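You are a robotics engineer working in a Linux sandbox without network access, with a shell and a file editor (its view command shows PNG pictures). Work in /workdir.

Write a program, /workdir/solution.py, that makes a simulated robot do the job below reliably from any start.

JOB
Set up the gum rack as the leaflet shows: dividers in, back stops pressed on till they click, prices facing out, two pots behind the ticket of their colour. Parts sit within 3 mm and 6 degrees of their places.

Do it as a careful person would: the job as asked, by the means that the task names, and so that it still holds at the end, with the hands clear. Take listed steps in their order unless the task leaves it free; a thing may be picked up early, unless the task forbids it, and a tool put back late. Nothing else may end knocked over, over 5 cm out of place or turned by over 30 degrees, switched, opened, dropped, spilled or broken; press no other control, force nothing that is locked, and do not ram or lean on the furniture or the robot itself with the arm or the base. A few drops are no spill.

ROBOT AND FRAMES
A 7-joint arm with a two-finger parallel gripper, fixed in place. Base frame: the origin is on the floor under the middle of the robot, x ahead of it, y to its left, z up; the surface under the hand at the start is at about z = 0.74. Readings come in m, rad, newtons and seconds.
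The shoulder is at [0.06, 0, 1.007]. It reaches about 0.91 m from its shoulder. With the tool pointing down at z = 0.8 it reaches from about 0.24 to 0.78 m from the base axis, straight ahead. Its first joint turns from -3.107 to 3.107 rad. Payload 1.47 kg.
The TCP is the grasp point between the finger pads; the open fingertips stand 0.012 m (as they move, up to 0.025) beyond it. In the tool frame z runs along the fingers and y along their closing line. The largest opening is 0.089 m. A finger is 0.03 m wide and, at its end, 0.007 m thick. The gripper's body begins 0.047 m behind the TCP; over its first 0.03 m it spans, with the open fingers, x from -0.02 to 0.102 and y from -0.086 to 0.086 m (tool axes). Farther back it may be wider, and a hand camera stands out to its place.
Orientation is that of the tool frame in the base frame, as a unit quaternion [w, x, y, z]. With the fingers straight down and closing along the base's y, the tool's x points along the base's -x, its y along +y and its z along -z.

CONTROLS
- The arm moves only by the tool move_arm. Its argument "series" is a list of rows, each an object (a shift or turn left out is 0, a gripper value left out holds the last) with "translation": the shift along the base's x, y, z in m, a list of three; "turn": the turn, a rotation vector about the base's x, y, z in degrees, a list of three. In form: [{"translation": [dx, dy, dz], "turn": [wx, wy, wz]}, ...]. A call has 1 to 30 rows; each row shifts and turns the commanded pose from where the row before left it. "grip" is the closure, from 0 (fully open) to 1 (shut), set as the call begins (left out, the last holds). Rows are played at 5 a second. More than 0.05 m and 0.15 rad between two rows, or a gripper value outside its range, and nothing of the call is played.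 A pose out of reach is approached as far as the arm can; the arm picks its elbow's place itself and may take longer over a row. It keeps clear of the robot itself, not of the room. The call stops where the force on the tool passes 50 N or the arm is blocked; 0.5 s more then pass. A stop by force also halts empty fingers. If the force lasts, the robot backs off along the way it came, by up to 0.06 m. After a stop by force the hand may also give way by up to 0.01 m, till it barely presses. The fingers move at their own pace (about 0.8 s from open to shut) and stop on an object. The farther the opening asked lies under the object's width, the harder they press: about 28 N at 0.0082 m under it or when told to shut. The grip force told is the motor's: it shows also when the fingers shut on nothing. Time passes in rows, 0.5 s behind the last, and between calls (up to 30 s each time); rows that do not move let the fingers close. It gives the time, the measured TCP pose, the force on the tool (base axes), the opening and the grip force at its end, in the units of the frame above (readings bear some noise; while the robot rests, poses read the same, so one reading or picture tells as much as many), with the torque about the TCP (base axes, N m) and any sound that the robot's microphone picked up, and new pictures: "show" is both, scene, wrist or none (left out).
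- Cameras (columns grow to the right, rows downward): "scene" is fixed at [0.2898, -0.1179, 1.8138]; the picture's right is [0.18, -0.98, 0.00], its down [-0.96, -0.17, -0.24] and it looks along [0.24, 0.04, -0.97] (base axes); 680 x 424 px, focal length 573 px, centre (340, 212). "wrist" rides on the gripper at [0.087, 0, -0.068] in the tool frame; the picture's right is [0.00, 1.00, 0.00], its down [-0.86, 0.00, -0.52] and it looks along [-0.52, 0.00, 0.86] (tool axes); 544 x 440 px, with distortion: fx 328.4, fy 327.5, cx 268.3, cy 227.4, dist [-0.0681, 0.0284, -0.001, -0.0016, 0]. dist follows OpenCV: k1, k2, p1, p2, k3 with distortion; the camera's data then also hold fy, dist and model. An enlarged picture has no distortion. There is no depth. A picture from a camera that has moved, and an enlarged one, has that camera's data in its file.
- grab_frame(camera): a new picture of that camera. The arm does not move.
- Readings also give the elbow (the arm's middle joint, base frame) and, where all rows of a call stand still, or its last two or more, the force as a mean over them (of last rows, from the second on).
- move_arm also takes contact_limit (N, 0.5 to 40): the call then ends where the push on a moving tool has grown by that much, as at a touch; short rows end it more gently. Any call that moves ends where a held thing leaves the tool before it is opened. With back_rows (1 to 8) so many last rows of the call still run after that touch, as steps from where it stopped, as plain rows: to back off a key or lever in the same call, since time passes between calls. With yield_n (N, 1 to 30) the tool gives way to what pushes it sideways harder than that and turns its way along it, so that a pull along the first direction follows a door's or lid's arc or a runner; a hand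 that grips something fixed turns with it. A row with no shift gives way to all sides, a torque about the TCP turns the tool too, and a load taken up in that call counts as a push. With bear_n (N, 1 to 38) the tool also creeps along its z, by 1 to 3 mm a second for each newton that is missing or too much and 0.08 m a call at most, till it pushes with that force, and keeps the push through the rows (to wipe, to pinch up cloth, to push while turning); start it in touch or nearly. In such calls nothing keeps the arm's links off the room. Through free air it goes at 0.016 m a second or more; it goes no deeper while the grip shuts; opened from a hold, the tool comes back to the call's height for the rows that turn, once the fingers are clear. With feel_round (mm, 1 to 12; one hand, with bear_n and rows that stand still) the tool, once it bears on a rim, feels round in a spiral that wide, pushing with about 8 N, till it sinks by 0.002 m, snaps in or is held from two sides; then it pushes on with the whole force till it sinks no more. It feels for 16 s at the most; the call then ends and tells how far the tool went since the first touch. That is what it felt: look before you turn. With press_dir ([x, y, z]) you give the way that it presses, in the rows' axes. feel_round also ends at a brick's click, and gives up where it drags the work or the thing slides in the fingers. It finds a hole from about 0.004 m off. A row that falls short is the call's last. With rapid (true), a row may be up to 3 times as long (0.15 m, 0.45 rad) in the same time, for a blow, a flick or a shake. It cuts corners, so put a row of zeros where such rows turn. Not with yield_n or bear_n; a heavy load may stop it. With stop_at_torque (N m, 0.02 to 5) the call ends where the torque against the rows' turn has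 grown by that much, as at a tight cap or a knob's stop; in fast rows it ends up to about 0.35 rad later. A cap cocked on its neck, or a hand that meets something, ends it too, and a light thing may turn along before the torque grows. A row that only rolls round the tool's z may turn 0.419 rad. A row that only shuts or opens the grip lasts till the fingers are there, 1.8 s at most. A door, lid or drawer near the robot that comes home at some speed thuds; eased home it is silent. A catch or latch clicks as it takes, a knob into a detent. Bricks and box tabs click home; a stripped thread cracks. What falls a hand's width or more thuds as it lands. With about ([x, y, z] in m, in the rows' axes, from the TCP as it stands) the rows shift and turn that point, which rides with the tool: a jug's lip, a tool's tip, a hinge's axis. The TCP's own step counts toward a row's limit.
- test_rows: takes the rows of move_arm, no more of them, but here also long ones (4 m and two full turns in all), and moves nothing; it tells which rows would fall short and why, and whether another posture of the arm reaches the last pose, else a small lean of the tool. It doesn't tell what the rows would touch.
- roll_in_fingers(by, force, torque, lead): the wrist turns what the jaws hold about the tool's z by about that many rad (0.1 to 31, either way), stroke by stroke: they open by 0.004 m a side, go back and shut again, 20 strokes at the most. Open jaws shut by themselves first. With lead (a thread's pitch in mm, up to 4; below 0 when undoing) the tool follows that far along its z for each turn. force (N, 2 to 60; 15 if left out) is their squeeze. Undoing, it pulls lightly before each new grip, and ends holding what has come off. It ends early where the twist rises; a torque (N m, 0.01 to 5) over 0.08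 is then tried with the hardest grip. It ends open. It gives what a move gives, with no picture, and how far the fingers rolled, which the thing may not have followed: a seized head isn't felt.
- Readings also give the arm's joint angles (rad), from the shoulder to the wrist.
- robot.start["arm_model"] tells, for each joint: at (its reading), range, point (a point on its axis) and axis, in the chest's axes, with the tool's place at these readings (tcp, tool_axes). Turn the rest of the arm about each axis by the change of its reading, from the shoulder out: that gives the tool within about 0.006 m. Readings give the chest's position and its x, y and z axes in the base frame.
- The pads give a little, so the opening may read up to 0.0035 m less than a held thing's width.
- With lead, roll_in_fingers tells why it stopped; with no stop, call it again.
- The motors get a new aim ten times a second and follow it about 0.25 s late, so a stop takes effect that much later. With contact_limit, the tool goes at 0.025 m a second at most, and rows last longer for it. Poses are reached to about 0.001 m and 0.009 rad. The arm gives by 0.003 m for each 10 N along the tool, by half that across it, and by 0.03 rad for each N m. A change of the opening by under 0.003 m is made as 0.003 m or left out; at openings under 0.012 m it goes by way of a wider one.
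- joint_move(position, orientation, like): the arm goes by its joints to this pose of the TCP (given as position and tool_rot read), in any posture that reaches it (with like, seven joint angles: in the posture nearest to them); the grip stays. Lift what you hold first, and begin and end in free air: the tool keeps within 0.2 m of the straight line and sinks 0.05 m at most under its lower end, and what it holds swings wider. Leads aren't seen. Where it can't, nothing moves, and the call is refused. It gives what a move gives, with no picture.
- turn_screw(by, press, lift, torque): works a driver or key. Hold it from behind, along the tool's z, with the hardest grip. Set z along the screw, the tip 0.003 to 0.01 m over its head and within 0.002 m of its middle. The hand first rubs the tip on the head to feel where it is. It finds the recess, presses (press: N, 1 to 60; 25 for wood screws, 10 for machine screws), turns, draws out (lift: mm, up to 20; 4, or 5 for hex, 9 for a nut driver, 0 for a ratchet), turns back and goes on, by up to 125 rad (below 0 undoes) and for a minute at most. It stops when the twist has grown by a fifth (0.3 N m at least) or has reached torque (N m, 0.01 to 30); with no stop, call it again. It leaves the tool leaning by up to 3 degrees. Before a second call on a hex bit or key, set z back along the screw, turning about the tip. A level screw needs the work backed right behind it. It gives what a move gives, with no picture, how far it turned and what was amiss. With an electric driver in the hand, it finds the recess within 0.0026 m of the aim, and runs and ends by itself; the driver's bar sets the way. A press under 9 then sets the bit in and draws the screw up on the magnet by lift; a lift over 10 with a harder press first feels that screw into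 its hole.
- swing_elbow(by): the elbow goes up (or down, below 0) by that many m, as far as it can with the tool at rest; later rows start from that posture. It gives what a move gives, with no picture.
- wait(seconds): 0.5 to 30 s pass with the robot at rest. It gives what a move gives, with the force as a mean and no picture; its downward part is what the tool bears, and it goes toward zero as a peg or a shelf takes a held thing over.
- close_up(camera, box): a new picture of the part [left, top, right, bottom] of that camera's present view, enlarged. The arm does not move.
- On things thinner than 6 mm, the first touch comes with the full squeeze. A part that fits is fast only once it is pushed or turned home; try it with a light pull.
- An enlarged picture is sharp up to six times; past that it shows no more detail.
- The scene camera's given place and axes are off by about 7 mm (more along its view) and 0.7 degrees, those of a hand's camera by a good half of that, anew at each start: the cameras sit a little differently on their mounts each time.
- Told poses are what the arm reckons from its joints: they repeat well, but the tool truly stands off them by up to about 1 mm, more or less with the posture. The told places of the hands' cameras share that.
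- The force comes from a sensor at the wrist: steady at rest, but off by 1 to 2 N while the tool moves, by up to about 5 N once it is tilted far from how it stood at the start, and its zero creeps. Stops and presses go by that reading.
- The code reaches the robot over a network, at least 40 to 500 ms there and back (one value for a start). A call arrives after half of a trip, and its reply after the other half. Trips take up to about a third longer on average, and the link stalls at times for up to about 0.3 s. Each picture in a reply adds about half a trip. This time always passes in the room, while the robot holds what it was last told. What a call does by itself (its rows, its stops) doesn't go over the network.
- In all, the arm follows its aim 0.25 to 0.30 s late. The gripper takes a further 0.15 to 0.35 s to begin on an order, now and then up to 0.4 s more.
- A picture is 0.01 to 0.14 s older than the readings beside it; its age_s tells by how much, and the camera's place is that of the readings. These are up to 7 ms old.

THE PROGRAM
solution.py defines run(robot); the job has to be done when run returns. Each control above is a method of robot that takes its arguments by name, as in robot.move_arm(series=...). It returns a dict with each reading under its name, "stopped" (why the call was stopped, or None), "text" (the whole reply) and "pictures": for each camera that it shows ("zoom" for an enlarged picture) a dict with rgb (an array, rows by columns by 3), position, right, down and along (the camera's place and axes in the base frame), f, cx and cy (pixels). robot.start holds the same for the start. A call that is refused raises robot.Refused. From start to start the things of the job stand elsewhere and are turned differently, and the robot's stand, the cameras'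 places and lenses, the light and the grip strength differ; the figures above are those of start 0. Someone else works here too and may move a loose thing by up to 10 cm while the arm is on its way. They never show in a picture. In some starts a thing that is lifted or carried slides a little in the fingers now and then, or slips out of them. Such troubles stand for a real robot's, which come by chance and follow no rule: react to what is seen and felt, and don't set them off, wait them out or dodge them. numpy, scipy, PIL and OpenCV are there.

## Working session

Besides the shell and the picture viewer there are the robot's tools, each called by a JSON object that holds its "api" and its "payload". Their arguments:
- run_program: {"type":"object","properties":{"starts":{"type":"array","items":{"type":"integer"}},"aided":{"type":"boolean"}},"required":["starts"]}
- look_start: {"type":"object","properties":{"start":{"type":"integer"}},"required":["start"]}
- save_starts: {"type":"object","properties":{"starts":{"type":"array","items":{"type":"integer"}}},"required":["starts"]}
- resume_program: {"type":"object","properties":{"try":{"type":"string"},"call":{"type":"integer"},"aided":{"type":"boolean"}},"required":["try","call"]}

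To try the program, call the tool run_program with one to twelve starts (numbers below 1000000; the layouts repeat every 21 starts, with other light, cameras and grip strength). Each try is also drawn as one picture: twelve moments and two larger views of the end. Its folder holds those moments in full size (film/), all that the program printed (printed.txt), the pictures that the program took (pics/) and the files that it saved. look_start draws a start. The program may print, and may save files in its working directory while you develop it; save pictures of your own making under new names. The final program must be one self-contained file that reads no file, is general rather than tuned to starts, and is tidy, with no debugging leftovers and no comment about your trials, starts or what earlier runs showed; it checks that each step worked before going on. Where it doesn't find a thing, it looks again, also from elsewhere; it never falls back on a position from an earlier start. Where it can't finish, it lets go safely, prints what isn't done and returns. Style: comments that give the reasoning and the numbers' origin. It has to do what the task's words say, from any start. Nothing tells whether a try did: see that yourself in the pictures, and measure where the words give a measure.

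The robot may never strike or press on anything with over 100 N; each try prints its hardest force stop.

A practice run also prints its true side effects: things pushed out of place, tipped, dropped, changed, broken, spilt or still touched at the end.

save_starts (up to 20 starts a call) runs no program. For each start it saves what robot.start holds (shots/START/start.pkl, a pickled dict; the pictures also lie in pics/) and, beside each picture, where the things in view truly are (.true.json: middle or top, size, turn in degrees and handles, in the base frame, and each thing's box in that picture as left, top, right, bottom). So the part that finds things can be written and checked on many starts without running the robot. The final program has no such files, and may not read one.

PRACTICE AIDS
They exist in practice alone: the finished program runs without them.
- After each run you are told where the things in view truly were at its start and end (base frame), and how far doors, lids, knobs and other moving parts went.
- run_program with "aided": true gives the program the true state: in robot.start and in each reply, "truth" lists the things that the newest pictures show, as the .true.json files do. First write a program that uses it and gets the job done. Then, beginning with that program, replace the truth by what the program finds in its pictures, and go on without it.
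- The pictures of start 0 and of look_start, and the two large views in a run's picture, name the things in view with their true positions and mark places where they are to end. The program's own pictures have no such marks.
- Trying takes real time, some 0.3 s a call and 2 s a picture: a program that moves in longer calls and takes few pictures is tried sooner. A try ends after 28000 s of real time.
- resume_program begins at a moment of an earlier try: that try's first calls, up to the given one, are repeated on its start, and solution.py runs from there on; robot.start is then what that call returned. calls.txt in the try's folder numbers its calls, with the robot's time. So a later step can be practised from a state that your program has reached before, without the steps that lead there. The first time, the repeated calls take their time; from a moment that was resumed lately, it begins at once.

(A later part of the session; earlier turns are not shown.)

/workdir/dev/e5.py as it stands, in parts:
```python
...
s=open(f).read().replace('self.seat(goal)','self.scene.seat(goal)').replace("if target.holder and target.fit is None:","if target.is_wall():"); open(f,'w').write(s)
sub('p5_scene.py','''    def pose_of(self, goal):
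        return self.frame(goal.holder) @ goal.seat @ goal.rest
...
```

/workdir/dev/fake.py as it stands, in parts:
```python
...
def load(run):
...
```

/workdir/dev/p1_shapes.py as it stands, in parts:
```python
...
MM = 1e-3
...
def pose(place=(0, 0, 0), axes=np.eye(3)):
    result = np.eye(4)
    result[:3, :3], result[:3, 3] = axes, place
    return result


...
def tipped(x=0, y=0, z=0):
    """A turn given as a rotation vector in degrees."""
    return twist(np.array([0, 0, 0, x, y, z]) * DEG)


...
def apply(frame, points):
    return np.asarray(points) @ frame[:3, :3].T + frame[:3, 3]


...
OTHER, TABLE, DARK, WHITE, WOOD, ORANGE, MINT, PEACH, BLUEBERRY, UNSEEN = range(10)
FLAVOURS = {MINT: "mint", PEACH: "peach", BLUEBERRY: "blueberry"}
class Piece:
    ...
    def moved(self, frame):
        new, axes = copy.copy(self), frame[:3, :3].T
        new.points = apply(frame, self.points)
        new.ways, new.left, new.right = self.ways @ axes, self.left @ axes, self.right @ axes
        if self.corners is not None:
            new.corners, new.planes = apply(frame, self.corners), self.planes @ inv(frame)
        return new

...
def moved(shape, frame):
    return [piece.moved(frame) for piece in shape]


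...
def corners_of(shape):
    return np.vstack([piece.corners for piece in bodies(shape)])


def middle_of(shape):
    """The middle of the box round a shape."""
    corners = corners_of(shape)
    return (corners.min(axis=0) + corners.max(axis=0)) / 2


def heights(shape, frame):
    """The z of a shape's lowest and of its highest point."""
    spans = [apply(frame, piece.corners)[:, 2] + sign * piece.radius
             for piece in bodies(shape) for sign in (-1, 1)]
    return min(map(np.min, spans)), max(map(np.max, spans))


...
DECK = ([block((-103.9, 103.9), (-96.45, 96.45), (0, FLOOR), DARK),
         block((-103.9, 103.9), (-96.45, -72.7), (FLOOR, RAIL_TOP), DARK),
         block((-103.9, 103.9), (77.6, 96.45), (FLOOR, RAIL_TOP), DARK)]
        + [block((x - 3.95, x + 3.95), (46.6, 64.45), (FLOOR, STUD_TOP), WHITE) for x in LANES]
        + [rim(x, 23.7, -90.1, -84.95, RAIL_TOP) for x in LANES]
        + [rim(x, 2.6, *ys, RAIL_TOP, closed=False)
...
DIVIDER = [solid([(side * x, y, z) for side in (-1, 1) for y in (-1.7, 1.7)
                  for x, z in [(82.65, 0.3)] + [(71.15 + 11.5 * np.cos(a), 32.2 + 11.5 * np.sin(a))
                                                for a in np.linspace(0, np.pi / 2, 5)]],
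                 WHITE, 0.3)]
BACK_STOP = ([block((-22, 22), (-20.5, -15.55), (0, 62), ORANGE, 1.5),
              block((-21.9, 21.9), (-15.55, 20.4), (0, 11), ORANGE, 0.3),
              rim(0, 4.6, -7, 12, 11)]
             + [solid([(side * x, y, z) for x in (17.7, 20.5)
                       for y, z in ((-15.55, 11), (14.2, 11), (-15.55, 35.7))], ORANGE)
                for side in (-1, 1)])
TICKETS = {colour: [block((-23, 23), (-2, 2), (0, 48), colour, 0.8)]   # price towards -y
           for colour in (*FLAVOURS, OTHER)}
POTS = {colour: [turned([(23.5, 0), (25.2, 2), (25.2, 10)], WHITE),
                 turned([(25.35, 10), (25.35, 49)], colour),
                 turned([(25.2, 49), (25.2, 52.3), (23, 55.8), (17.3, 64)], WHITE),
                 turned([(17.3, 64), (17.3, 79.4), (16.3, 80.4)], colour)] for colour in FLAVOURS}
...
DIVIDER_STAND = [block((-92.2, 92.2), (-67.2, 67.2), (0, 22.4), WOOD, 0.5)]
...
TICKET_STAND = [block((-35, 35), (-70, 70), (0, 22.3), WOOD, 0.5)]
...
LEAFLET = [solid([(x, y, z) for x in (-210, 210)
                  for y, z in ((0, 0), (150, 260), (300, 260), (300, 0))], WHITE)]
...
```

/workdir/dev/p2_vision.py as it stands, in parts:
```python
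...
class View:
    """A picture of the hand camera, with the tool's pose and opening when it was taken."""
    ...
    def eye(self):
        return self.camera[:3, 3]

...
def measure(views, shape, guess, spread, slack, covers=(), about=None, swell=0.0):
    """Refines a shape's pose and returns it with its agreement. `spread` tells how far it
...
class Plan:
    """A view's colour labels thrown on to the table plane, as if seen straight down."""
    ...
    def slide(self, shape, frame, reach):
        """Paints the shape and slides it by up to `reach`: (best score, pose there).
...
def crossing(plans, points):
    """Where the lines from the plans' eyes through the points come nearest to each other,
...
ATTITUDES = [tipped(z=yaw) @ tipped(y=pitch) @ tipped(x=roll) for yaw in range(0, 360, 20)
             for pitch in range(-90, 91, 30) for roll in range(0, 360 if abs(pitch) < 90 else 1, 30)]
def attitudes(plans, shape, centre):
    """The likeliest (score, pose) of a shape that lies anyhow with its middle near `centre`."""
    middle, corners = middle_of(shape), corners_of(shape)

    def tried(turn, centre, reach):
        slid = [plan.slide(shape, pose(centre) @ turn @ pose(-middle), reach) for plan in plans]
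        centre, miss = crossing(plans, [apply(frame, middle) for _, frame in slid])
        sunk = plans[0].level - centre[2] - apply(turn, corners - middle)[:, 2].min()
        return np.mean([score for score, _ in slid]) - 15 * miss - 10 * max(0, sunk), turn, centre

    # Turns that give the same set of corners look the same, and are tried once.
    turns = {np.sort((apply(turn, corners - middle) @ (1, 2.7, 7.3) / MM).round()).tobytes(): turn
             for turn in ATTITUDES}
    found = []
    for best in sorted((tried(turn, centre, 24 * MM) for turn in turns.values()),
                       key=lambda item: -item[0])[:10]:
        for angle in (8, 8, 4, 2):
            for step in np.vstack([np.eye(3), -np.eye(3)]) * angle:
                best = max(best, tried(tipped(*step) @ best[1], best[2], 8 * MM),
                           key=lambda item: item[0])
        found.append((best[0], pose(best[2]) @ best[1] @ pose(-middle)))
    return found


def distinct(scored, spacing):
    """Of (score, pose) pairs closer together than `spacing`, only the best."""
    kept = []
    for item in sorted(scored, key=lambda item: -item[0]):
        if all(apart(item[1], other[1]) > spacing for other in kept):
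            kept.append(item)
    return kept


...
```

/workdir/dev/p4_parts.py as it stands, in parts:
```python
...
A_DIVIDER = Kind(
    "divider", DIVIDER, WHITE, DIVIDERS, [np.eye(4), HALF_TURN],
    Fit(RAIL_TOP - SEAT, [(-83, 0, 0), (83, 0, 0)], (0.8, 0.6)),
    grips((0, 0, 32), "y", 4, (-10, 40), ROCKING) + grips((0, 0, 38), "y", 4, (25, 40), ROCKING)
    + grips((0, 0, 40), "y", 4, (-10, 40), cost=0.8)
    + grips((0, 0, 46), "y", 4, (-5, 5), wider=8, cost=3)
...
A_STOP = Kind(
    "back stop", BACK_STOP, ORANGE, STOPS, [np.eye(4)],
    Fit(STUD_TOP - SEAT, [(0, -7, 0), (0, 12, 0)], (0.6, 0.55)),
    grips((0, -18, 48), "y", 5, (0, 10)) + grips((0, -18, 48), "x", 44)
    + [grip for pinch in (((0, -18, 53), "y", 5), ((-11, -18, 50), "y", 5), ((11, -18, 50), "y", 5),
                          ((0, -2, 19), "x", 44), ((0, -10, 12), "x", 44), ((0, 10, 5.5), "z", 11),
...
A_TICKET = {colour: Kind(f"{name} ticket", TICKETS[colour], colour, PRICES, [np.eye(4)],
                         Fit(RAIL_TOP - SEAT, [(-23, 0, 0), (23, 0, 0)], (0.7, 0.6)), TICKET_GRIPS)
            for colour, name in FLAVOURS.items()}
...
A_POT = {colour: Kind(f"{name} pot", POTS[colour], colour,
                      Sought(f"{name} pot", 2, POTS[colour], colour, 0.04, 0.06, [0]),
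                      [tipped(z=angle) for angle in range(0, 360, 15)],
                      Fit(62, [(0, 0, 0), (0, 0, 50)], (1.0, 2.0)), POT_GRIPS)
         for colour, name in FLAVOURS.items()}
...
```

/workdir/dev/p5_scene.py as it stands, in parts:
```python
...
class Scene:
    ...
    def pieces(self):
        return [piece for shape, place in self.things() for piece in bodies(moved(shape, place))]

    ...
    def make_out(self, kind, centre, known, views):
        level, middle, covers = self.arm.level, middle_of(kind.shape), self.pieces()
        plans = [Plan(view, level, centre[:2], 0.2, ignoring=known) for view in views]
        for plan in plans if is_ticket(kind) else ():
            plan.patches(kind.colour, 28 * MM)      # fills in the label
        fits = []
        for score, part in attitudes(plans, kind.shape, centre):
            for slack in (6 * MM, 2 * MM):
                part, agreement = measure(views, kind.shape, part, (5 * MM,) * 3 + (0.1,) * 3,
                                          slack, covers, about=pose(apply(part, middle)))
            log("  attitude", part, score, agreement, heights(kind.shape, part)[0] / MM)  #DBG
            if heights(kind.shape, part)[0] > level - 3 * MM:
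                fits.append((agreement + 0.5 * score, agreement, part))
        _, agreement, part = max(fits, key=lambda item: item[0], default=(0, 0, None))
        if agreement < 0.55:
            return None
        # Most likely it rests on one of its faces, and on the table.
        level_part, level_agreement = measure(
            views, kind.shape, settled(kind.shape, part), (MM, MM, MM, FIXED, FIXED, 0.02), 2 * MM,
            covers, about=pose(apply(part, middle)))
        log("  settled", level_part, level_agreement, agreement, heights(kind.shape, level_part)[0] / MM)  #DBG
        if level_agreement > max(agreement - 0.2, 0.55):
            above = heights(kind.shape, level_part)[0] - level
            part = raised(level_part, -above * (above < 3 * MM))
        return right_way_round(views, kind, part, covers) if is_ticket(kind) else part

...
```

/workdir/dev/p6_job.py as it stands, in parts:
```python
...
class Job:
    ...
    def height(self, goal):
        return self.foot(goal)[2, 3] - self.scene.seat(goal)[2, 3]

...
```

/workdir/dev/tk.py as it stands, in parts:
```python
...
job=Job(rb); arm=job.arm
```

View /workdir/dev/m.png

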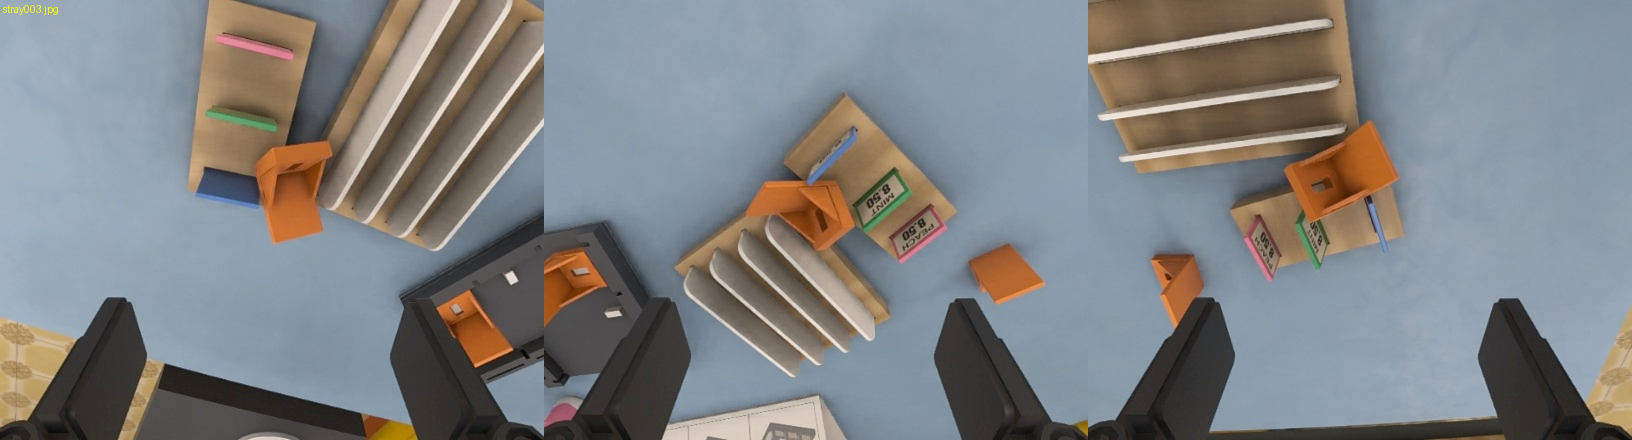

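```bash
cd /workdir && sed -n 1,329p dev/p2_vision.py
```

```text
# ---------------------------------------------------------------- pictures

# Pictures are scaled until the blue table top has this colour, which undoes light and cast.
TABLE_COLOUR = np.array([100.0, 130.0, 160.0])
# Label: ranges of hue (degrees), saturation and value after that scaling. Later ones win.
COLOURS = {TABLE: ((195, 225), (0.24, 0.53), (0.2, 2)),
           WHITE: ((0, 360), (0, 0.2), (0.45, 2)),
           DARK: ((0, 360), (0, 0.26), (0, 0.43)),
           WOOD: ((24, 50), (0.18, 0.56), (0.15, 2)),
           ORANGE: ((5, 29), (0.48, 1), (0.15, 2)),
           MINT: ((90, 176), (0.33, 1), (0.12, 2)),
           PEACH: ((312, 359), (0.27, 1), (0.2, 2)),
           BLUEBERRY: ((208, 240), (0.53, 1), (0.2, 2))}


def table_gain(rgb):
    """The factors that give the table its set colour; None if too little of it shows."""
    hue, saturation, _ = cv2.split(cv2.cvtColor(rgb.astype(np.float32), cv2.COLOR_RGB2HSV))
    table = (hue > 185) & (hue < 235) & (saturation > 0.22) & (saturation < 0.55)
    if table.mean() < 0.08:
        return None
    pixels = rgb[table]
    lit = pixels[pixels[:, 2] >= np.percentile(pixels[:, 2], 30)]
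    return TABLE_COLOUR / np.median(lit, axis=0)


class View:
    """A picture of the hand camera, with the tool's pose and opening when it was taken."""

    def __init__(self, picture, tool, opening, mount, gain, load=()):
        self.tool, self.opening, self.camera = tool, opening, tool @ mount
        self.focal = np.array([picture["f"], picture.get("fy") or picture["f"]])
        self.middle = np.array([picture["cx"], picture["cy"]])
        self.lens = picture.get("dist")
        rgb = picture["rgb"].astype(np.float32)
        self.size = np.array(rgb.shape[1::-1])
        # The root evens out the noise, so that edges on the black deck count as well.
        self.tones = cv2.GaussianBlur(np.sqrt(rgb * gain.astype(np.float32) + 4), (0, 0), 0.7)
        hsv = cv2.cvtColor(np.maximum(self.tones ** 2 - 4, 0) / 255, cv2.COLOR_RGB2HSV)
        self.labels = np.zeros(rgb.shape[:2], np.uint8)
        for label, ranges in COLOURS.items():
            low, high = np.array(ranges, float).T
            self.labels[cv2.inRange(hsv, low, high) > 0] = label
        # What is in the way in front of the camera, in the tool frame, and where that shows.
        self.in_hand = finger_shape(opening) + list(load)
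        self.blanked = self.blank(self.labels, moved(self.in_hand, tool))
        self.rgb, self.picture, self.gain = picture["rgb"], picture, gain  #DBG

    @property
    def eye(self):
        return self.camera[:3, 3]

    def pixels(self, points):
        """Where points given in the camera's frame show."""
        ray = np.clip(points[..., :2] / np.maximum(points[..., 2:], 1e-3), -1.5, 1.5)
        if self.lens is not None:
            k1, k2, p1, p2, k3 = self.lens
            x, y = ray[..., 0], ray[..., 1]
            r = x * x + y * y
            scale = 1 + r * (k1 + r * (k2 + r * k3))
            ray = np.stack([x * scale + 2 * p1 * x * y + p2 * (r + 2 * x * x),
                            y * scale + p1 * (r + 2 * y * y) + 2 * p2 * x * y], axis=-1)
        return ray * self.focal + self.middle

    def blank(self, labels, shape):
        """A copy of the labels with UNSEEN wherever a shape in the base frame shows."""
        labels, to_camera = labels.copy(), inv(self.camera)
        for piece in bodies(shape):
            points = apply(to_camera, np.vstack([piece.corners, piece.points]))
            points = points[points[:, 2] > 0.01]
            if len(points):
                hull = cv2.convexHull(self.pixels(points).round().astype(np.int32))
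                cv2.fillConvexPoly(labels, hull, UNSEEN)
                cv2.polylines(labels, [hull], True, UNSEEN, 7)
        return labels

    def labels_at(self, points, ignoring=()):
        """The colour labels at points in the base frame; UNSEEN behind the hand, and where
        the pieces to be ignored show."""
        labels = self.blank(self.blanked, ignoring)
        spots = self.pixels(apply(inv(self.camera), points)).round().astype(int)
        inside = ((spots >= 0) & (spots < self.size)).all(axis=-1)
        spots = np.clip(spots, 0, self.size - 1)
        return np.where(inside, labels[spots[..., 1], spots[..., 0]], UNSEEN).astype(np.uint8)


def sample(image, spots, method):
    spots = spots.astype(np.float32)
    return cv2.remap(image, spots[..., 0], spots[..., 1], method, borderMode=cv2.BORDER_REPLICATE)


# ---------------------------------------------------------------- measuring by edges

GLANCING = 0.45


class Sight:
    """A shape in a view. place(x) is its pose in the camera's frame for the unknowns x;
    covers are pieces in the shape's own frame that may hide some of it."""

    def __init__(self, view, shape, place, covers=()):
        self.view, self.shape, self.place, self.covers = view, shape, place, list(covers)

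    def outline(self, eye):
        """Visible outline points, the edges' ways, the ways out and the colours within."""
        found = []
        for piece in self.shape:
            sight = unit(eye - piece.points)
            # Seen at a glancing angle the deck's black sides mirror the table, and so vanish.
            least = GLANCING if piece.colour == DARK else 0
            left, right = ((normals * sight).sum(axis=1) > least
                           for normals in (piece.left, piece.right))
            edge = left != right
            out = unit(np.cross(piece.ways, sight))
            out[((piece.left + piece.right) * out).sum(axis=1) < 0] *= -1
            points, ways, out = (a[edge] for a in (piece.points + piece.radius * out, piece.ways, out))
            # A drawn line lies on a face, so it is tested from just in front of that.
            probes = points + unit(eye - points) * (MM if piece.planes is None else 0)
            seen = np.ones(len(points), bool)
            for others, margin in ((self.shape, 0.2 * MM), (self.covers, 1.2 * MM)):
                for other in others:
                    if other is not piece:
                        seen[seen] = ~other.hides(probes[seen], eye, margin)
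            found.append((points[seen], ways[seen], out[seen], np.full(seen.sum(), piece.colour)))
        return [np.concatenate(column) for column in zip(*found)]

    def match(self, x, slack):
        """Looks across the outline, up to `slack` to each side, for the picture's edges."""
        view, place = self.view, self.place(x)
        points, ways, out, colours = self.outline(inv(place)[:3, 3])
        spots = view.pixels(apply(place, points))
        keep = ((spots > 5) & (spots < view.size - 6)).all(axis=1)
        points, ways, out, colours, spots = (a[keep] for a in (points, ways, out, colours, spots))
        self.points, self.edges, self.across = points, spots, np.zeros_like(spots)
        self.clear, self.scale, self.reach = np.zeros(len(points), bool), 1.0, 2.0
        if not len(points):
            return
        along = unit(view.pixels(apply(place, points + 1e-4 * ways)) - spots)
        across = along[:, ::-1] * (1, -1)
        across[((view.pixels(apply(place, points + 1e-4 * out)) - spots) * across).sum(axis=1) < 0] *= -1
        self.scale = view.focal[0] / np.median(apply(place, points)[:, 2])      # pixels a metre
        self.reach = np.clip(slack * self.scale, 2, 40)
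        steps = np.arange(-np.ceil(self.reach) - 3, np.ceil(self.reach) + 3.1, 0.5)
        lines = spots[:, None] + steps[:, None] * across[:, None]
        tones = np.mean([sample(view.tones, lines + k * along[:, None], cv2.INTER_CUBIC)
                         for k in range(-2, 3)], axis=0)
        slope = norm(tones[:, 6:-4] - tones[:, 4:-6], axis=2)
        # An edge with the piece's colour inside and another outside is the likelier one.
        own = sample(view.labels, lines, cv2.INTER_NEAREST) == colours[:, None]
        likely = np.where(colours[:, None] == OTHER, 1, 0.25 + 0.75 * (own[:, :-10] & ~own[:, 10:]))
        steps = steps[5:-5]
        peaks = (slope[:, 1:-1] >= slope[:, :-2]) & (slope[:, 1:-1] > slope[:, 2:])
        worth = peaks * (slope * likely * np.exp(-0.5 * (steps / self.reach) ** 2))[:, 1:-1]
        best, rows = worth.argmax(axis=1) + 1, np.arange(len(points))
        before, top, after = (slope[rows, best + k] for k in (-1, 0, 1))
        offset = steps[best] + 0.25 * (before - after) / np.minimum(before - 2 * top + after, -1e-9)
        self.clear = (top > 0.25) & (worth.max(axis=1) > 0)       # 0.25: above the grain
        self.edges = spots + np.where(self.clear, offset, 0)[:, None] * across
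        self.across = across

    def misses(self, x):
        spots = self.view.pixels(apply(self.place(x), self.points))
        return ((spots - self.edges) * self.across).sum(axis=1)

    def agreement(self, x):
        """The share of the outline that lies on an edge; 0 if next to none is in view."""
        near = np.abs(self.misses(x)) < max(1.0, 0.3 * MM * self.scale)
        return (near & self.clear).mean() if len(near) >= 20 else 0.0


def fit(sights, spread, slack, swell=0.0):
    """The unknowns (expected to be 0, give or take `spread`) that lay the outlines on the
    edges. The search narrows from `slack` down to 0.3 mm. An outline may show wider or
    narrower all round by about `swell`, which would otherwise be taken for depth."""
    spread = np.array(spread, float)
    x, free = np.zeros(len(spread)), np.eye(len(spread))
    for reach in np.geomspace(slack, 0.3 * MM, 6):
        for sight in sights:
            sight.match(x, reach)
        for _ in range(3):
            normal, pull = free.copy(), -x / spread
            for sight in sights:
                miss = sight.misses(x)
                rates = np.array([sight.misses(x + 1e-5 * step) - miss for step in free]).T
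                rates *= spread / 1e-5
                # Neighbouring points err together, so each counts as if 1.2 pixels unsure.
                weight = sight.clear / (1 + (miss / max(0.5, sight.reach / 4)) ** 2) / 1.2 ** 2
                share = weight / (weight.sum() + 1 / ((swell * sight.scale) ** 2 + 1e-12))
                weighted = (rates - share @ rates).T * weight
                normal += weighted @ rates
                pull -= weighted @ miss
            x = x + np.linalg.solve(normal, pull) * spread
    return x


def measure(views, shape, guess, spread, slack, covers=(), about=None, swell=0.0):
    """Refines a shape's pose and returns it with its agreement. `spread` tells how far it
    may shift and turn in the frame `about`, by default its own. All is in the base frame."""
    about = guess if about is None else about
    lowest = heights(shape, guess)[0]       # what it merely stands on cannot hide it
    covers = [piece for piece in bodies(covers) if piece.corners[:, 2].max() > lowest + 3 * MM]
    shape, sights = moved(shape, inv(about) @ guess), []
    for view in views:
        start = inv(view.camera) @ about
        sights.append(Sight(view, shape, lambda x, start=start: start @ twist(x),
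                            moved(moved(view.in_hand, view.tool) + covers, inv(about))))
    x = fit(sights, spread, slack, swell)
    counts = np.array([len(sight.points) for sight in sights]) + 1e-9
    agreement = np.average([sight.agreement(x) for sight in sights], weights=counts)
    dbg_fit(sights, x, agreement)  #DBG
    return about @ twist(x) @ inv(about) @ guess, agreement


# ---------------------------------------------------------------- finding by colours

class Plan:
    """A view's colour labels thrown on to the table plane, as if seen straight down."""

    def __init__(self, view, level, middle=None, half=0.5, cell=2 * MM, ignoring=()):
        self.eye, self.level, self.cell = view.eye, level, cell
        self.corner = (view.eye[:2] if middle is None else np.asarray(middle)) - half
        ticks = np.arange(0, 2 * half, cell)
        xs, ys = np.meshgrid(self.corner[0] + ticks, self.corner[1] + ticks)
        self.labels = view.labels_at(np.dstack([xs, ys, np.full_like(xs, level)]), ignoring)

    def cells(self, points):
        """Where points above the table show in the plan."""
        stretch = (self.eye[2] - self.level) / np.maximum(self.eye[2] - points[..., 2:], 0.02)
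        return (self.eye[:2] + (points[..., :2] - self.eye[:2]) * stretch - self.corner) / self.cell

    def place(self, cell, height):
        """The x, y of the point at this height over the table that shows in the cell."""
        shrink = 1 - height / (self.eye[2] - self.level)
        return self.eye[:2] + (self.corner + np.asarray(cell) * self.cell - self.eye[:2]) * shrink

    def slide(self, shape, frame, reach):
        """Paints the shape and slides it by up to `reach`: (best score, pose there).
        Each colour scores where it is painted and counts against it just round that."""
        pieces = sorted(bodies(shape), key=lambda piece: (piece.corners @ frame[2, :3]).max())
        outlines = [self.cells(apply(frame, piece.corners)) for piece in pieces]
        low = np.floor(np.vstack(outlines).min(axis=0)).astype(int) - 5
        size = np.ceil(np.vstack(outlines).max(axis=0)).astype(int) + 6 - low
        if size.max() > 600:
            return -1.0, frame
        painted = np.full(size[::-1], UNSEEN, np.uint8)
        for piece, outline in zip(pieces, outlines):
            hull = cv2.convexHull(((outline - low) * 16).round().astype(np.int32))
            cv2.fillConvexPoly(painted, hull, piece.colour, shift=4)
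        reach = int(np.ceil(reach / self.cell))
        window = cv2.warpAffine(self.labels, np.c_[np.eye(2), reach - low], tuple(size + 2 * reach),
                                flags=cv2.INTER_NEAREST, borderValue=UNSEEN)
        score = total = 0.0
        for colour in set(np.unique(painted)) - {OTHER, UNSEEN}:
            own = (painted == colour).astype(np.float32)
            ring = cv2.dilate(own, np.ones((7, 7), np.uint8)) * (1 - own) * (painted != OTHER)
            share = np.sqrt(own.sum())          # so that small marks like the studs count too
            seen = ((window == colour) + 0.4 * (window == UNSEEN)).astype(np.float32)
            kernel = (own / own.sum() - 0.7 * ring / max(ring.sum(), 1)).astype(np.float32)
            score, total = score + share * cv2.matchTemplate(seen, kernel, cv2.TM_CCORR), total + share
        _, best, _, spot = cv2.minMaxLoc(score / total)
        height = apply(frame, np.vstack([p.corners for p in pieces]).mean(axis=0))[2] - self.level
        shift = self.place(np.array(spot) - reach, height) - self.place((0, 0), height)
        return best, flat(*shift) @ frame

    def refine(self, shape, frame, turns, reach):
        """(score, pose) near `frame`, for each of the few best turns about the upright.
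        Squarish things look much alike from several sides, so the edges decide later."""
        def spun(start, angle):
            return flat(*start[:3, 3], angle) @ pose(axes=start[:3, :3])

        tried = [self.slide(shape, spun(frame, angle), reach) for angle in turns]
        scores = np.array([score for score, _ in tried])
        peaks = (scores >= np.roll(scores, 1)) & (scores >= np.roll(scores, -1)) & (scores > 0.6 * scores.max())
        found = []
        for score, frame in sorted(itertools.compress(tried, peaks), key=lambda item: -item[0])[:4]:
            for step in (4 * DEG, 1.5 * DEG) if score > 0.2 and len(turns) > 1 else ():
                score, frame = max((self.slide(shape, spun(frame, k * step), 8 * MM) for k in range(-2, 3)),
                                   key=lambda item: item[0])
            found.append((score, frame))
        return found

    def find(self, shape, colour, size, height, turns):
        """(score, pose) wherever a shape may be. It is about `size` across, and its main
        `colour` is centred `height` over the table."""
        width = int(size / self.cell) | 1
        density = cv2.GaussianBlur((self.labels == colour).astype(np.float32), (0, 0), width / 4)
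        found = []
        for _ in range(14):
            _, peak, _, spot = cv2.minMaxLoc(density)
            if peak < 0.22:
                break
            cv2.circle(density, spot, int(0.8 * width), 0, -1)
            found += self.refine(shape, flat(*self.place(spot, height), self.level), turns, 0.45 * size)
        return [item for item in found if item[0] > 0.35]

    def patches(self, colour, bridge):
        """The x, y of each patch of a colour on the table, after bridging gaps such as print.
        The least area is that of a ticket seen edge on."""
        kernel = np.ones((int(bridge / self.cell) | 1,) * 2, np.uint8)
        mask = cv2.morphologyEx((self.labels == colour).astype(np.uint8), cv2.MORPH_CLOSE, kernel)
        table = cv2.morphologyEx((self.labels == TABLE).astype(np.uint8), cv2.MORPH_OPEN,
                                 np.ones((5, 5)))
        if not table.any():
            return []
        self.labels[mask > 0] = colour
        top = cv2.convexHull(cv2.findNonZero(table))
        _, _, stats, middles = cv2.connectedComponentsWithStats(mask)
        return [self.corner + middle * self.cell
                for area, middle in zip(stats[1:, cv2.CC_STAT_AREA], middles[1:])
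                if area * self.cell ** 2 > 150 * MM ** 2
                and cv2.pointPolygonTest(top, tuple(middle), False) > 0]


def crossing(plans, points):
    """Where the lines from the plans' eyes through the points come nearest to each other,
    and by how much they miss. A slight pull towards the points copes with parallel lines."""
    across = [np.eye(3) * 1.001 - np.outer(*[unit(point - plan.eye)] * 2)
              for plan, point in zip(plans, points)]
    place = np.linalg.solve(sum(across), sum(a @ point for a, point in zip(across, points)))
    return place, np.mean([norm(a @ (place - point)) for a, point in zip(across, points)])


# Ways to lie, 20 to 30 degrees apart; they include lying on each side of a box.
ATTITUDES = [tipped(z=yaw) @ tipped(y=pitch) @ tipped(x=roll) for yaw in range(0, 360, 20)
             for pitch in range(-90, 91, 30) for roll in range(0, 360 if abs(pitch) < 90 else 1, 30)]
```

```bash
cd /workdir/dev && export OMP_NUM_THREADS=1 OPENBLAS_NUM_THREADS=1 && cat tk.py | head -20 && sed -n 1,291p p1_shapes.py | grep -n "BACK_STOP" -B3 -A14 | head -60
cat > tlab.py <<'E'
exec(open('/workdir/dev/tk.py').read())
import sys
d=pickle.load(open(sys.argv[1],'rb'))
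views=[View(dict(p,rgb=cv2.imdecode(p['rgb'],1)),t,d['w'],d['mount'],g) for p,t,g in zip(d['pics'],d['tools'],d['gain'])]
pal=np.zeros((256,3),np.uint8)
for k,c in {TABLE:(160,130,100),WHITE:(255,255,255),DARK:(50,50,50),WOOD:(110,170,200),ORANGE:(0,90,255),MINT:(0,200,0),PEACH:(200,100,255),BLUEBERRY:(255,0,0),UNSEEN:(128,0,128)}.items(): pal[k]=c
cv2.imwrite('/workdir/dev/m.png',np.hstack([pal[v.labels] for v in views]))
print(d['centre'],[t for t in d['truth'] if 'stop' in t['name']])
E
python3 tlab.py ../runs/018_start70/stray003.pkl
```

```text
import pickle,types,time,glob
exec(''.join(open(f'/workdir/dev/{n}.py').read() for n in ('p1_shapes','p2_vision','p3_arm','p4_parts','p5_scene','p6_job','dbg')))
np.set_printoptions(precision=2,suppress=True,linewidth=150)
rb=types.SimpleNamespace(start=pickle.load(open('/workdir/shots/3/start.pkl','rb')))
job=Job(rb); arm=job.arm
238-                  for x, z in [(82.65, 0.3)] + [(71.15 + 11.5 * np.cos(a), 32.2 + 11.5 * np.sin(a))
239-                                                for a in np.linspace(0, np.pi / 2, 5)]],
240-                 WHITE, 0.3)]
241:BACK_STOP = ([block((-22, 22), (-20.5, -15.55), (0, 62), ORANGE, 1.5),
242-              block((-21.9, 21.9), (-15.55, 20.4), (0, 11), ORANGE, 0.3),
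243-              rim(0, 4.6, -7, 12, 11)]
244-             + [solid([(side * x, y, z) for x in (17.7, 20.5)
245-                       for y, z in ((-15.55, 11), (14.2, 11), (-15.55, 35.7))], ORANGE)
246-                for side in (-1, 1)])
247-TICKETS = {colour: [block((-23, 23), (-2, 2), (0, 48), colour, 0.8)]   # price towards -y
248-           for colour in (*FLAVOURS, OTHER)}
249-POTS = {colour: [turned([(23.5, 0), (25.2, 2), (25.2, 10)], WHITE),
250-                 turned([(25.35, 10), (25.35, 49)], colour),
251-                 turned([(25.2, 49), (25.2, 52.3), (23, 55.8), (17.3, 64)], WHITE),
252-                 turned([(17.3, 64), (17.3, 79.4), (16.3, 80.4)], colour)] for colour in FLAVOURS}
253-
254-LABEL_HALF, LABEL_FOOT, LABEL_TOP = 20, 17, 45                         # a ticket's price label
255-
[0.52 0.2  0.75] [{'name': 'back stop', 'centre': [0.465, -0.045, 0.782], 'size': [0.044, 0.041, 0.062], 'yaw': -24.0, 'tilt': 0, 'foot_top_z': [0.751, 0.813]}, {'name': 'back stop', 'centre': [0.722, 0.292, 0.771], 'size': [0.044, 0.041, 0.062], 'yaw': -95.0, 'tilt': 0, 'foot_top_z': [0.74, 0.802]}]
```

View /workdir/dev/m.png

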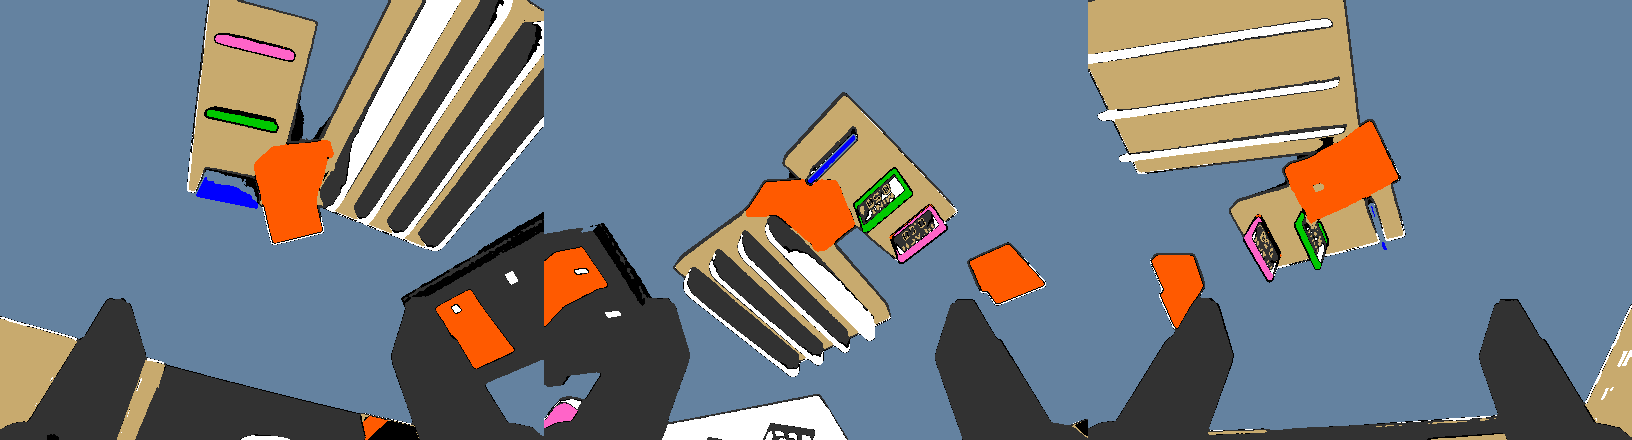

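```bash
cd /workdir/dev && export OMP_NUM_THREADS=1 OPENBLAS_NUM_THREADS=1 && cat > tatt.py <<'E'
exec(open('/workdir/dev/tk.py').read())
import sys
log=lambda *a:None
KINDS={k.name:k for k in [A_DIVIDER,A_STOP,*A_TICKET.values(),*A_POT.values()]}
shapes = [DECK, DIVIDER, BACK_STOP, DIVIDER_STAND, TICKET_STAND, *TICKETS.values(), *POTS.values()]
d=pickle.load(open(sys.argv[1],'rb')); kind=KINDS[d['name']]
views=[View(dict(p,rgb=cv2.imdecode(p['rgb'],1)),t,d['w'],d['mount'],g) for p,t,g in zip(d['pics'],d['tools'],d['gain'])]
sc=job.scene; arm.level=d['level']; arm.leaflet=d['leaflet']; sc.things=lambda:[(shapes[i],p) for i,p in d['things']]
alike = {ORANGE} if kind is A_STOP else {kind.colour, OTHER, *FLAVOURS}
known=[p for p in sc.pieces() if p.colour in alike]+moved(LEAFLET,arm.leaflet)
centre=d['centre']; shape=kind.shape; level=arm.level
plans = [Plan(view, level, centre[:2], 0.2, ignoring=known) for view in views]
middle, corners = middle_of(shape), corners_of(shape)
def tried(turn, centre, reach):
    slid = [plan.slide(shape, pose(centre) @ turn @ pose(-middle), reach) for plan in plans]
    centre, miss = crossing(plans, [apply(frame, middle) for _, frame in slid])
    sunk = plans[0].level - centre[2] - apply(turn, corners - middle)[:, 2].min()
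    return np.mean([score for score, _ in slid]) - 15 * miss - 10 * max(0, sunk), turn, centre
t=time.time()
first=sorted((tried(turn, centre, 24 * MM) for turn in ATTITUDES), key=lambda item: -item[0])
print(time.time()-t, len(ATTITUDES))
for k,best in enumerate(first[:40]):
    s0=best[0]
    for angle in (8, 8, 4, 2):
        for step in np.vstack([np.eye(3), -np.eye(3)]) * angle:
            best = max(best, tried(tipped(*step) @ best[1], best[2], 8 * MM), key=lambda item: item[0])
    part=pose(best[2]) @ best[1] @ pose(-middle)
    for slack in (6 * MM, 2 * MM):
        part, agreement = measure(views, kind.shape, part, (5 * MM,) * 3 + (0.1,) * 3, slack, sc.pieces(), about=pose(apply(part, middle)))
    print(k,'%.2f %.2f %.2f'%(s0,best[0],agreement),best[2]*1e3, part[:3,2], part[:3,1], '%.1f'%(heights(shape,part)[0]*1e3))
print(time.time()-t)
E
python3 tatt.py ../runs/018_start70/stray003.pkl
```

```text
1.9151792526245117 1116
0 0.68 0.76 0.49 [521.75 185.49 768.55] [-0.88 -0.44  0.19] [-0.34  0.29 -0.89] 738.9
1 0.66 0.76 0.48 [521.18 186.11 770.63] [-0.89 -0.43  0.14] [-0.29  0.32 -0.9 ] 741.4
2 0.66 0.68 0.36 [538.04 183.54 766.4 ] [-0.44 -0.39 -0.8 ] [ 0.86  0.05 -0.5 ] 741.5
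3 0.66 0.68 0.35 [535.84 186.6  768.84] [ 0.95  0.31 -0.02] [-0.08  0.19 -0.98] 742.2
4 0.65 0.65 0.36 [535.23 191.4  778.5 ] [-0.72  0.05 -0.69] [ 0.2  -0.94 -0.27] 748.8
5 0.65 0.74 0.38 [524.25 187.89 775.02] [-0.89 -0.46  0.01] [-0.17  0.3  -0.94] 745.7
6 0.63 0.67 0.40 [534.4  187.59 769.71] [-0.47 -0.4  -0.79] [ 0.84  0.07 -0.54] 743.6
7 0.63 0.63 0.26 [524.28 191.71 769.1 ] [-0.66 -0.19 -0.72] [ 0.39  0.74 -0.55] 743.5
8 0.63 0.71 0.36 [526.51 182.89 772.62] [-0.82 -0.56 -0.06] [ 0.11 -0.05 -0.99] 751.7
9 0.61 0.67 0.45 [516.   194.09 773.64] [-0.15  0.6  -0.78] [-0.94 -0.33 -0.08] 733.0
10 0.61 0.73 0.37 [525.61 184.49 774.28] [-0.87 -0.5  -0.02] [-0.    0.04 -1.  ] 749.4
11 0.61 0.64 0.34 [530.41 195.29 796.04] [0.51 0.86 0.01] [-0.36  0.2   0.91] 765.7
12 0.61 0.69 0.32 [531.37 182.95 779.18] [-0.8  -0.59 -0.12] [ 0.37 -0.32 -0.87] 756.5
13 0.61 0.67 0.35 [533.72 187.72 769.63] [-0.61 -0.32 -0.73] [ 0.73  0.14 -0.67] 755.8
14 0.61 0.69 0.52 [532.76 183.74 792.97] [ 0.65  0.53 -0.54] [ 0.35 -0.84 -0.41] 768.1
15 0.60 0.60 0.51 [535.66 192.98 778.28] [-0.67  0.08 -0.74] [-0.66 -0.52  0.54] 737.4
16 0.60 0.60 0.20 [521.16 192.42 775.54] [ 0.36  0.81 -0.47] [-0.65 -0.14 -0.75] 761.5
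17 0.60 0.68 0.38 [533.43 182.62 783.83] [-0.78 -0.6   0.19] [ 0.2  -0.52 -0.83] 748.7
18 0.60 0.66 0.34 [534.19 183.4  786.31] [ 0.73  0.57 -0.38] [ 0.32 -0.77 -0.55] 768.1
19 0.60 0.67 0.46 [536.4  195.   768.95] [-0.43  0.19 -0.88] [ 0.84  0.43 -0.32] 739.5
20 0.60 0.65 0.28 [523.69 190.75 774.93] [-0.86 -0.31 -0.41] [ 0.11  0.67 -0.74] 754.4
21 0.60 0.66 0.32 [531.98 194.83 775.06] [-0.54  0.11 -0.83] [ 0.71  0.58 -0.39] 743.7
22 0.60 0.64 0.27 [532.97 183.36 775.35] [ 0.84  0.49 -0.22] [ 0.18 -0.64 -0.74] 752.6
23 0.60 0.69 0.42 [534.67 182.17 769.15] [-0.57 -0.46 -0.68] [ 0.77 -0.01 -0.64] 749.5
24 0.60 0.73 0.45 [531.96 182.82 791.87] [-0.67 -0.52  0.53] [ 0.36 -0.85 -0.38] 751.1
25 0.60 0.92 0.95 [532.87 181.13 791.73] [-0.66 -0.53  0.52] [ 0.66 -0.1   0.74] 752.4
26 0.59 0.69 0.45 [528.93 184.16 783.91] [0.93 0.34 0.17] [-0.01 -0.42  0.91] 748.7
27 0.59 0.73 0.36 [529.72 187.43 792.85] [0.85 0.17 0.49] [-0.4  -0.37  0.84] 756.3
28 0.59 0.66 0.36 [532.99 187.34 774.3 ] [-0.71 -0.42 -0.56] [ 0.6   0.04 -0.8 ] 763.6
29 0.59 0.64 0.28 [531.42 190.46 770.03] [-0.44 -0.31 -0.85] [ 0.3   0.83 -0.46] 742.8
30 0.59 0.59 0.23 [527.18 187.93 771.46] [ 0.6   0.71 -0.37] [-0.09 -0.4  -0.91] 759.4
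31 0.59 0.68 0.37 [532.53 182.2  776.3 ] [-0.68 -0.48 -0.56] [ 0.65 -0.04 -0.76] 762.7
32 0.59 0.66 0.44 [515.23 193.54 771.72] [-0.15  0.6  -0.78] [-0.94 -0.33 -0.08] 732.9
33 0.59 0.69 0.35 [533.04 182.6  775.48] [-0.69 -0.49 -0.54] [ 0.63 -0.04 -0.77] 761.7
34 0.59 0.66 0.44 [515.83 195.58 772.65] [-0.16  0.61 -0.77] [-0.94 -0.34 -0.08] 733.3
35 0.58 0.71 0.32 [531.46 181.85 782.9 ] [-0.76 -0.62  0.17] [ 0.37 -0.63 -0.69] 749.9
36 0.58 0.61 0.32 [536.03 182.11 769.05] [-0.15 -0.71 -0.69] [ 0.67  0.44 -0.6 ] 744.6
37 0.58 0.94 0.95 [532.79 181.67 792.06] [-0.66 -0.53  0.52] [ 0.66 -0.1   0.74] 752.4
38 0.58 0.65 0.42 [521.14 194.11 773.21] [-0.02  0.55 -0.83] [-0.94 -0.29 -0.17] 735.7
39 0.58 0.63 0.33 [515.29 196.67 776.07] [-0.18  0.72 -0.67] [-0.98 -0.13  0.13] 731.2
16.423783540725708
```

```bash
cd /workdir/dev && export OMP_NUM_THREADS=1 OPENBLAS_NUM_THREADS=1 && python3 - <<'E'
s=open('p2_vision.py').read()
old=s[s.index("    found = []\n    for best in sorted((tried(turn, centre, 24 * MM)"):s.index("def distinct(")]
new='''    # A part that is perched higher looks larger, so the first round serves to find its height.
    for _ in range(2):
        ranked = sorted((tried(turn, centre, 24 * MM) for turn in turns.values()),
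                        key=lambda item: -item[0])[:50]
        centre = np.mean([place for _, _, place in ranked], axis=0)
    for best in ranked:
        for angle in (8, 8, 4, 2):
            for step in np.vstack([np.eye(3), -np.eye(3)]) * angle:
                best = max(best, tried(tipped(*step) @ best[1], best[2], 8 * MM),
                           key=lambda item: item[0])
        yield best[0], pose(best[2]) @ best[1] @ pose(-middle)


'''
s=s.replace(old,new).replace('"""The likeliest (score, pose) of a shape that lies anyhow with its middle near `centre`."""','"""Yields (score, pose), likeliest first, for a shape that lies anyhow near `centre`."""')
open('p2_vision.py','w').write(s)
s=open('p5_scene.py').read()
old='''                fits.append((agreement + 0.5 * score, agreement, part))
'''
new=old+'''            if len(fits) >= 10 and max(agreement for _, agreement, _ in fits) > 0.8:
                break
'''
assert old in s
s=s.replace(old,new)
open('p5_scene.py','w').write(s)
E
python3 tstray.py -v ../runs/018_start70/stray003.pkl | cut -c1-120; python3 tstray.py ../runs/018_start70/stray00[45].pkl ../runs/018_start7[123]/stray*.pkl ../runs/017_start64/stray00[1-9].pkl
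```

```text
  attitude <549.1 201.2 773.2|-37.5 -92.9 77.4> 0.75 0.39 747.22
  attitude <553.2 197.8 775.8|61.9 -11.8 -73.0> 0.92 0.95 752.38
  attitude <553.2 197.8 775.8|61.9 -11.8 -73.0> 0.93 0.95 752.38
  attitude <511.3 183.0 768.9|47.6 11.0 119.8> 0.70 0.31 750.65
  attitude <511.4 185.6 758.1|-59.2 55.7 -52.6> 0.69 0.47 734.32
  attitude <549.3 199.7 768.7|-30.8 -84.4 74.0> 0.76 0.48 741.47
  attitude <553.2 197.8 775.8|61.9 -11.8 -73.0> 0.92 0.95 752.37
  attitude <505.9 177.0 777.8|61.4 44.0 111.3> 0.78 0.49 753.65
  attitude <553.2 197.8 775.8|61.9 -11.8 -73.0> 0.91 0.95 752.37
  attitude <552.0 198.1 785.3|-107.4 -118.2 76.5> 0.69 0.39 746.28
  attitude <505.9 177.0 777.8|61.4 44.1 111.2> 0.80 0.48 753.67
  settled <560.7 196.3 792.0|80.7 -47.3 -47.3> 0.31 0.95 771.49
uns/018_start70/stray003.pkl back stop tilt 58.3 low 12.6 (array([ -18.7,   99.6, -195.6]), (-95.0, np.float64(-67.6), 0
uns/018_start70/stray004.pkl back stop tilt 58.8 low 12.7 (array([ -16.8,   98.8, -196.2]), (-95.0, np.float64(-67.2), 0)) 8s
uns/018_start70/stray005.pkl back stop tilt 58.6 low 12.7 (array([ -17.4,   99.6, -195.9]), (-95.0, np.float64(-67.4), 0)) 9s
uns/018_start71/stray001.pkl back stop tilt 126.7 low 0.0 (array([0.6, 0.6, 0. ]), (-33.0, np.float64(-33.1), 125)) 11s
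uns/018_start71/stray002.pkl back stop tilt 0.0 low 0.0 (array([ 0.2,  0.1, -0. ]), (90.0, np.float64(90.0), 0)) 10s
uns/018_start71/stray003.pkl back stop tilt 126.7 low 0.0 (array([-111.9, -176.9,  194.4]), (-68.0, np.float64(-105.7), 0)) 11s
uns/018_start71/stray004.pkl back stop tilt 90.0 low 0.0 (array([ 26.8,  10.5, 309.2]), (-68.0, np.float64(89.9), 0)) 11s
uns/018_start71/stray005.pkl back stop tilt 0.0 low 0.0 (array([297.4, 241. ,  -0. ]), (-68.0, np.float64(-29.9), 0)) 10s
uns/018_start71/stray006.pkl back stop tilt 0.0 low 0.0 (array([-0.1,  0. , -0. ]), (-137.0, np.float64(-137.4), 0)) 9s
uns/018_start72/stray001.pkl back stop tilt 126.7 low 0.0 (array([ -50. , -149.7,  159.1]), (-125.0, np.float64(-122.0), 0)) 9s
uns/018_start72/stray002.pkl back stop tilt 0.0 low 0.0 (array([-286.6,  149.4,   -0.7]), (-125.0, np.float64(-148.8), 0)) 10s
uns/018_start72/stray003.pkl back stop tilt 90.0 low 0.0 (array([-0.7, -1.3,  0.8]), (70.0, np.float64(87.5), 90)) 10s
uns/018_start72/stray004.pkl back stop tilt 0.0 low 0.0 (array([-0.8, -0.9, -0.7]), (-3.0, np.float64(-2.7), 0)) 9s
uns/018_start72/stray005.pkl back stop tilt 90.0 low 0.0 (array([ 0.7,  1.5, -0.4]), (10.0, np.float64(-156.6), 90)) 9s
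uns/018_start72/stray006.pkl back stop tilt 0.0 low 0.0 (array([ 0.6,  0.9, -0.7]), (146.0, np.float64(146.1), 0)) 12s
uns/018_start73/stray001.pkl back stop tilt 126.7 low 0.0 (array([-0.5,  0.1,  0. ]), (-117.0, np.float64(-116.3), 125)) 10s
uns/018_start73/stray002.pkl back stop tilt 0.0 low 0.0 (array([-0. ,  0. ,  0.4]), (90.0, np.float64(90.2), 0)) 9s
uns/018_start73/stray003.pkl back stop tilt 0.0 low 0.0 (array([-0. , -0. ,  0.4]), (111.0, np.float64(110.8), 0)) 9s
uns/018_start73/stray004.pkl back stop tilt 90.0 low 0.0 (array([ -9.4, 334.2, -24. ]), (-67.0, np.float64(95.7), 0)) 9s
uns/018_start73/stray005.pkl back stop tilt 0.0 low 0.0 (array([-52.8, 268.7,   0.4]), (-67.0, np.float64(-85.8), 0)) 8s
uns/018_start73/stray006.pkl back stop tilt 126.7 low 0.0 (array([0. , 0.1, 0. ]), (14.0, np.float64(14.3), 125)) 9s
uns/018_start73/stray007.pkl back stop tilt 0.0 low 0.0 (array([ 0.2, -0.2,  0.4]), (178.0, np.float64(178.5), 0)) 9s
uns/017_start64/stray001.pkl divider tilt 150.2 low 20.8 (array([-0.4,  1.4, -0.6]), (-77.0, np.float64(-167.4), 30)) 5s
uns/017_start64/stray002.pkl divider tilt 28.9 low 20.6 (array([ 0.2, -1.2,  0.7]), (-78.0, np.float64(-167.8), 29)) 6s
uns/017_start64/stray003.pkl divider tilt 26.7 low 20.5 (array([ 0.2, -0.6,  0.9]), (-78.0, np.float64(-168.1), 27)) 5s
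uns/017_start64/stray004.pkl divider tilt 8.3 low 20.2 (array([ 0.1, -0.8,  1.4]), (-78.0, np.float64(-168.2), 8)) 5s
uns/017_start64/stray005.pkl divider tilt 8.1 low 20.9 (array([ 0.1, -0.8,  0.9]), (-78.0, np.float64(-168.1), 8)) 6s
uns/017_start64/stray006.pkl divider tilt 172.5 low 20.3 (array([ 0.4,  0.7, -1.2]), (-80.0, np.float64(-169.8), 8)) 4s
uns/017_start64/stray007.pkl divider tilt 90.0 low 30.3 (array([ 2.9, -0.4, 14.2]), (-80.0, np.float64(-169.7), 0)) 12s
uns/017_start64/stray008.pkl divider tilt 13.1 low 20.1 (array([  0.1,  -0.6, -11. ]), (-80.0, np.float64(-170.0), 8)) 13s
uns/017_start64/stray009.pkl divider tilt 0.0 low 10.0 (array([-1. ,  1.3, -0. ]), (-80.0, np.float64(-170.2), 8)) 5s
```

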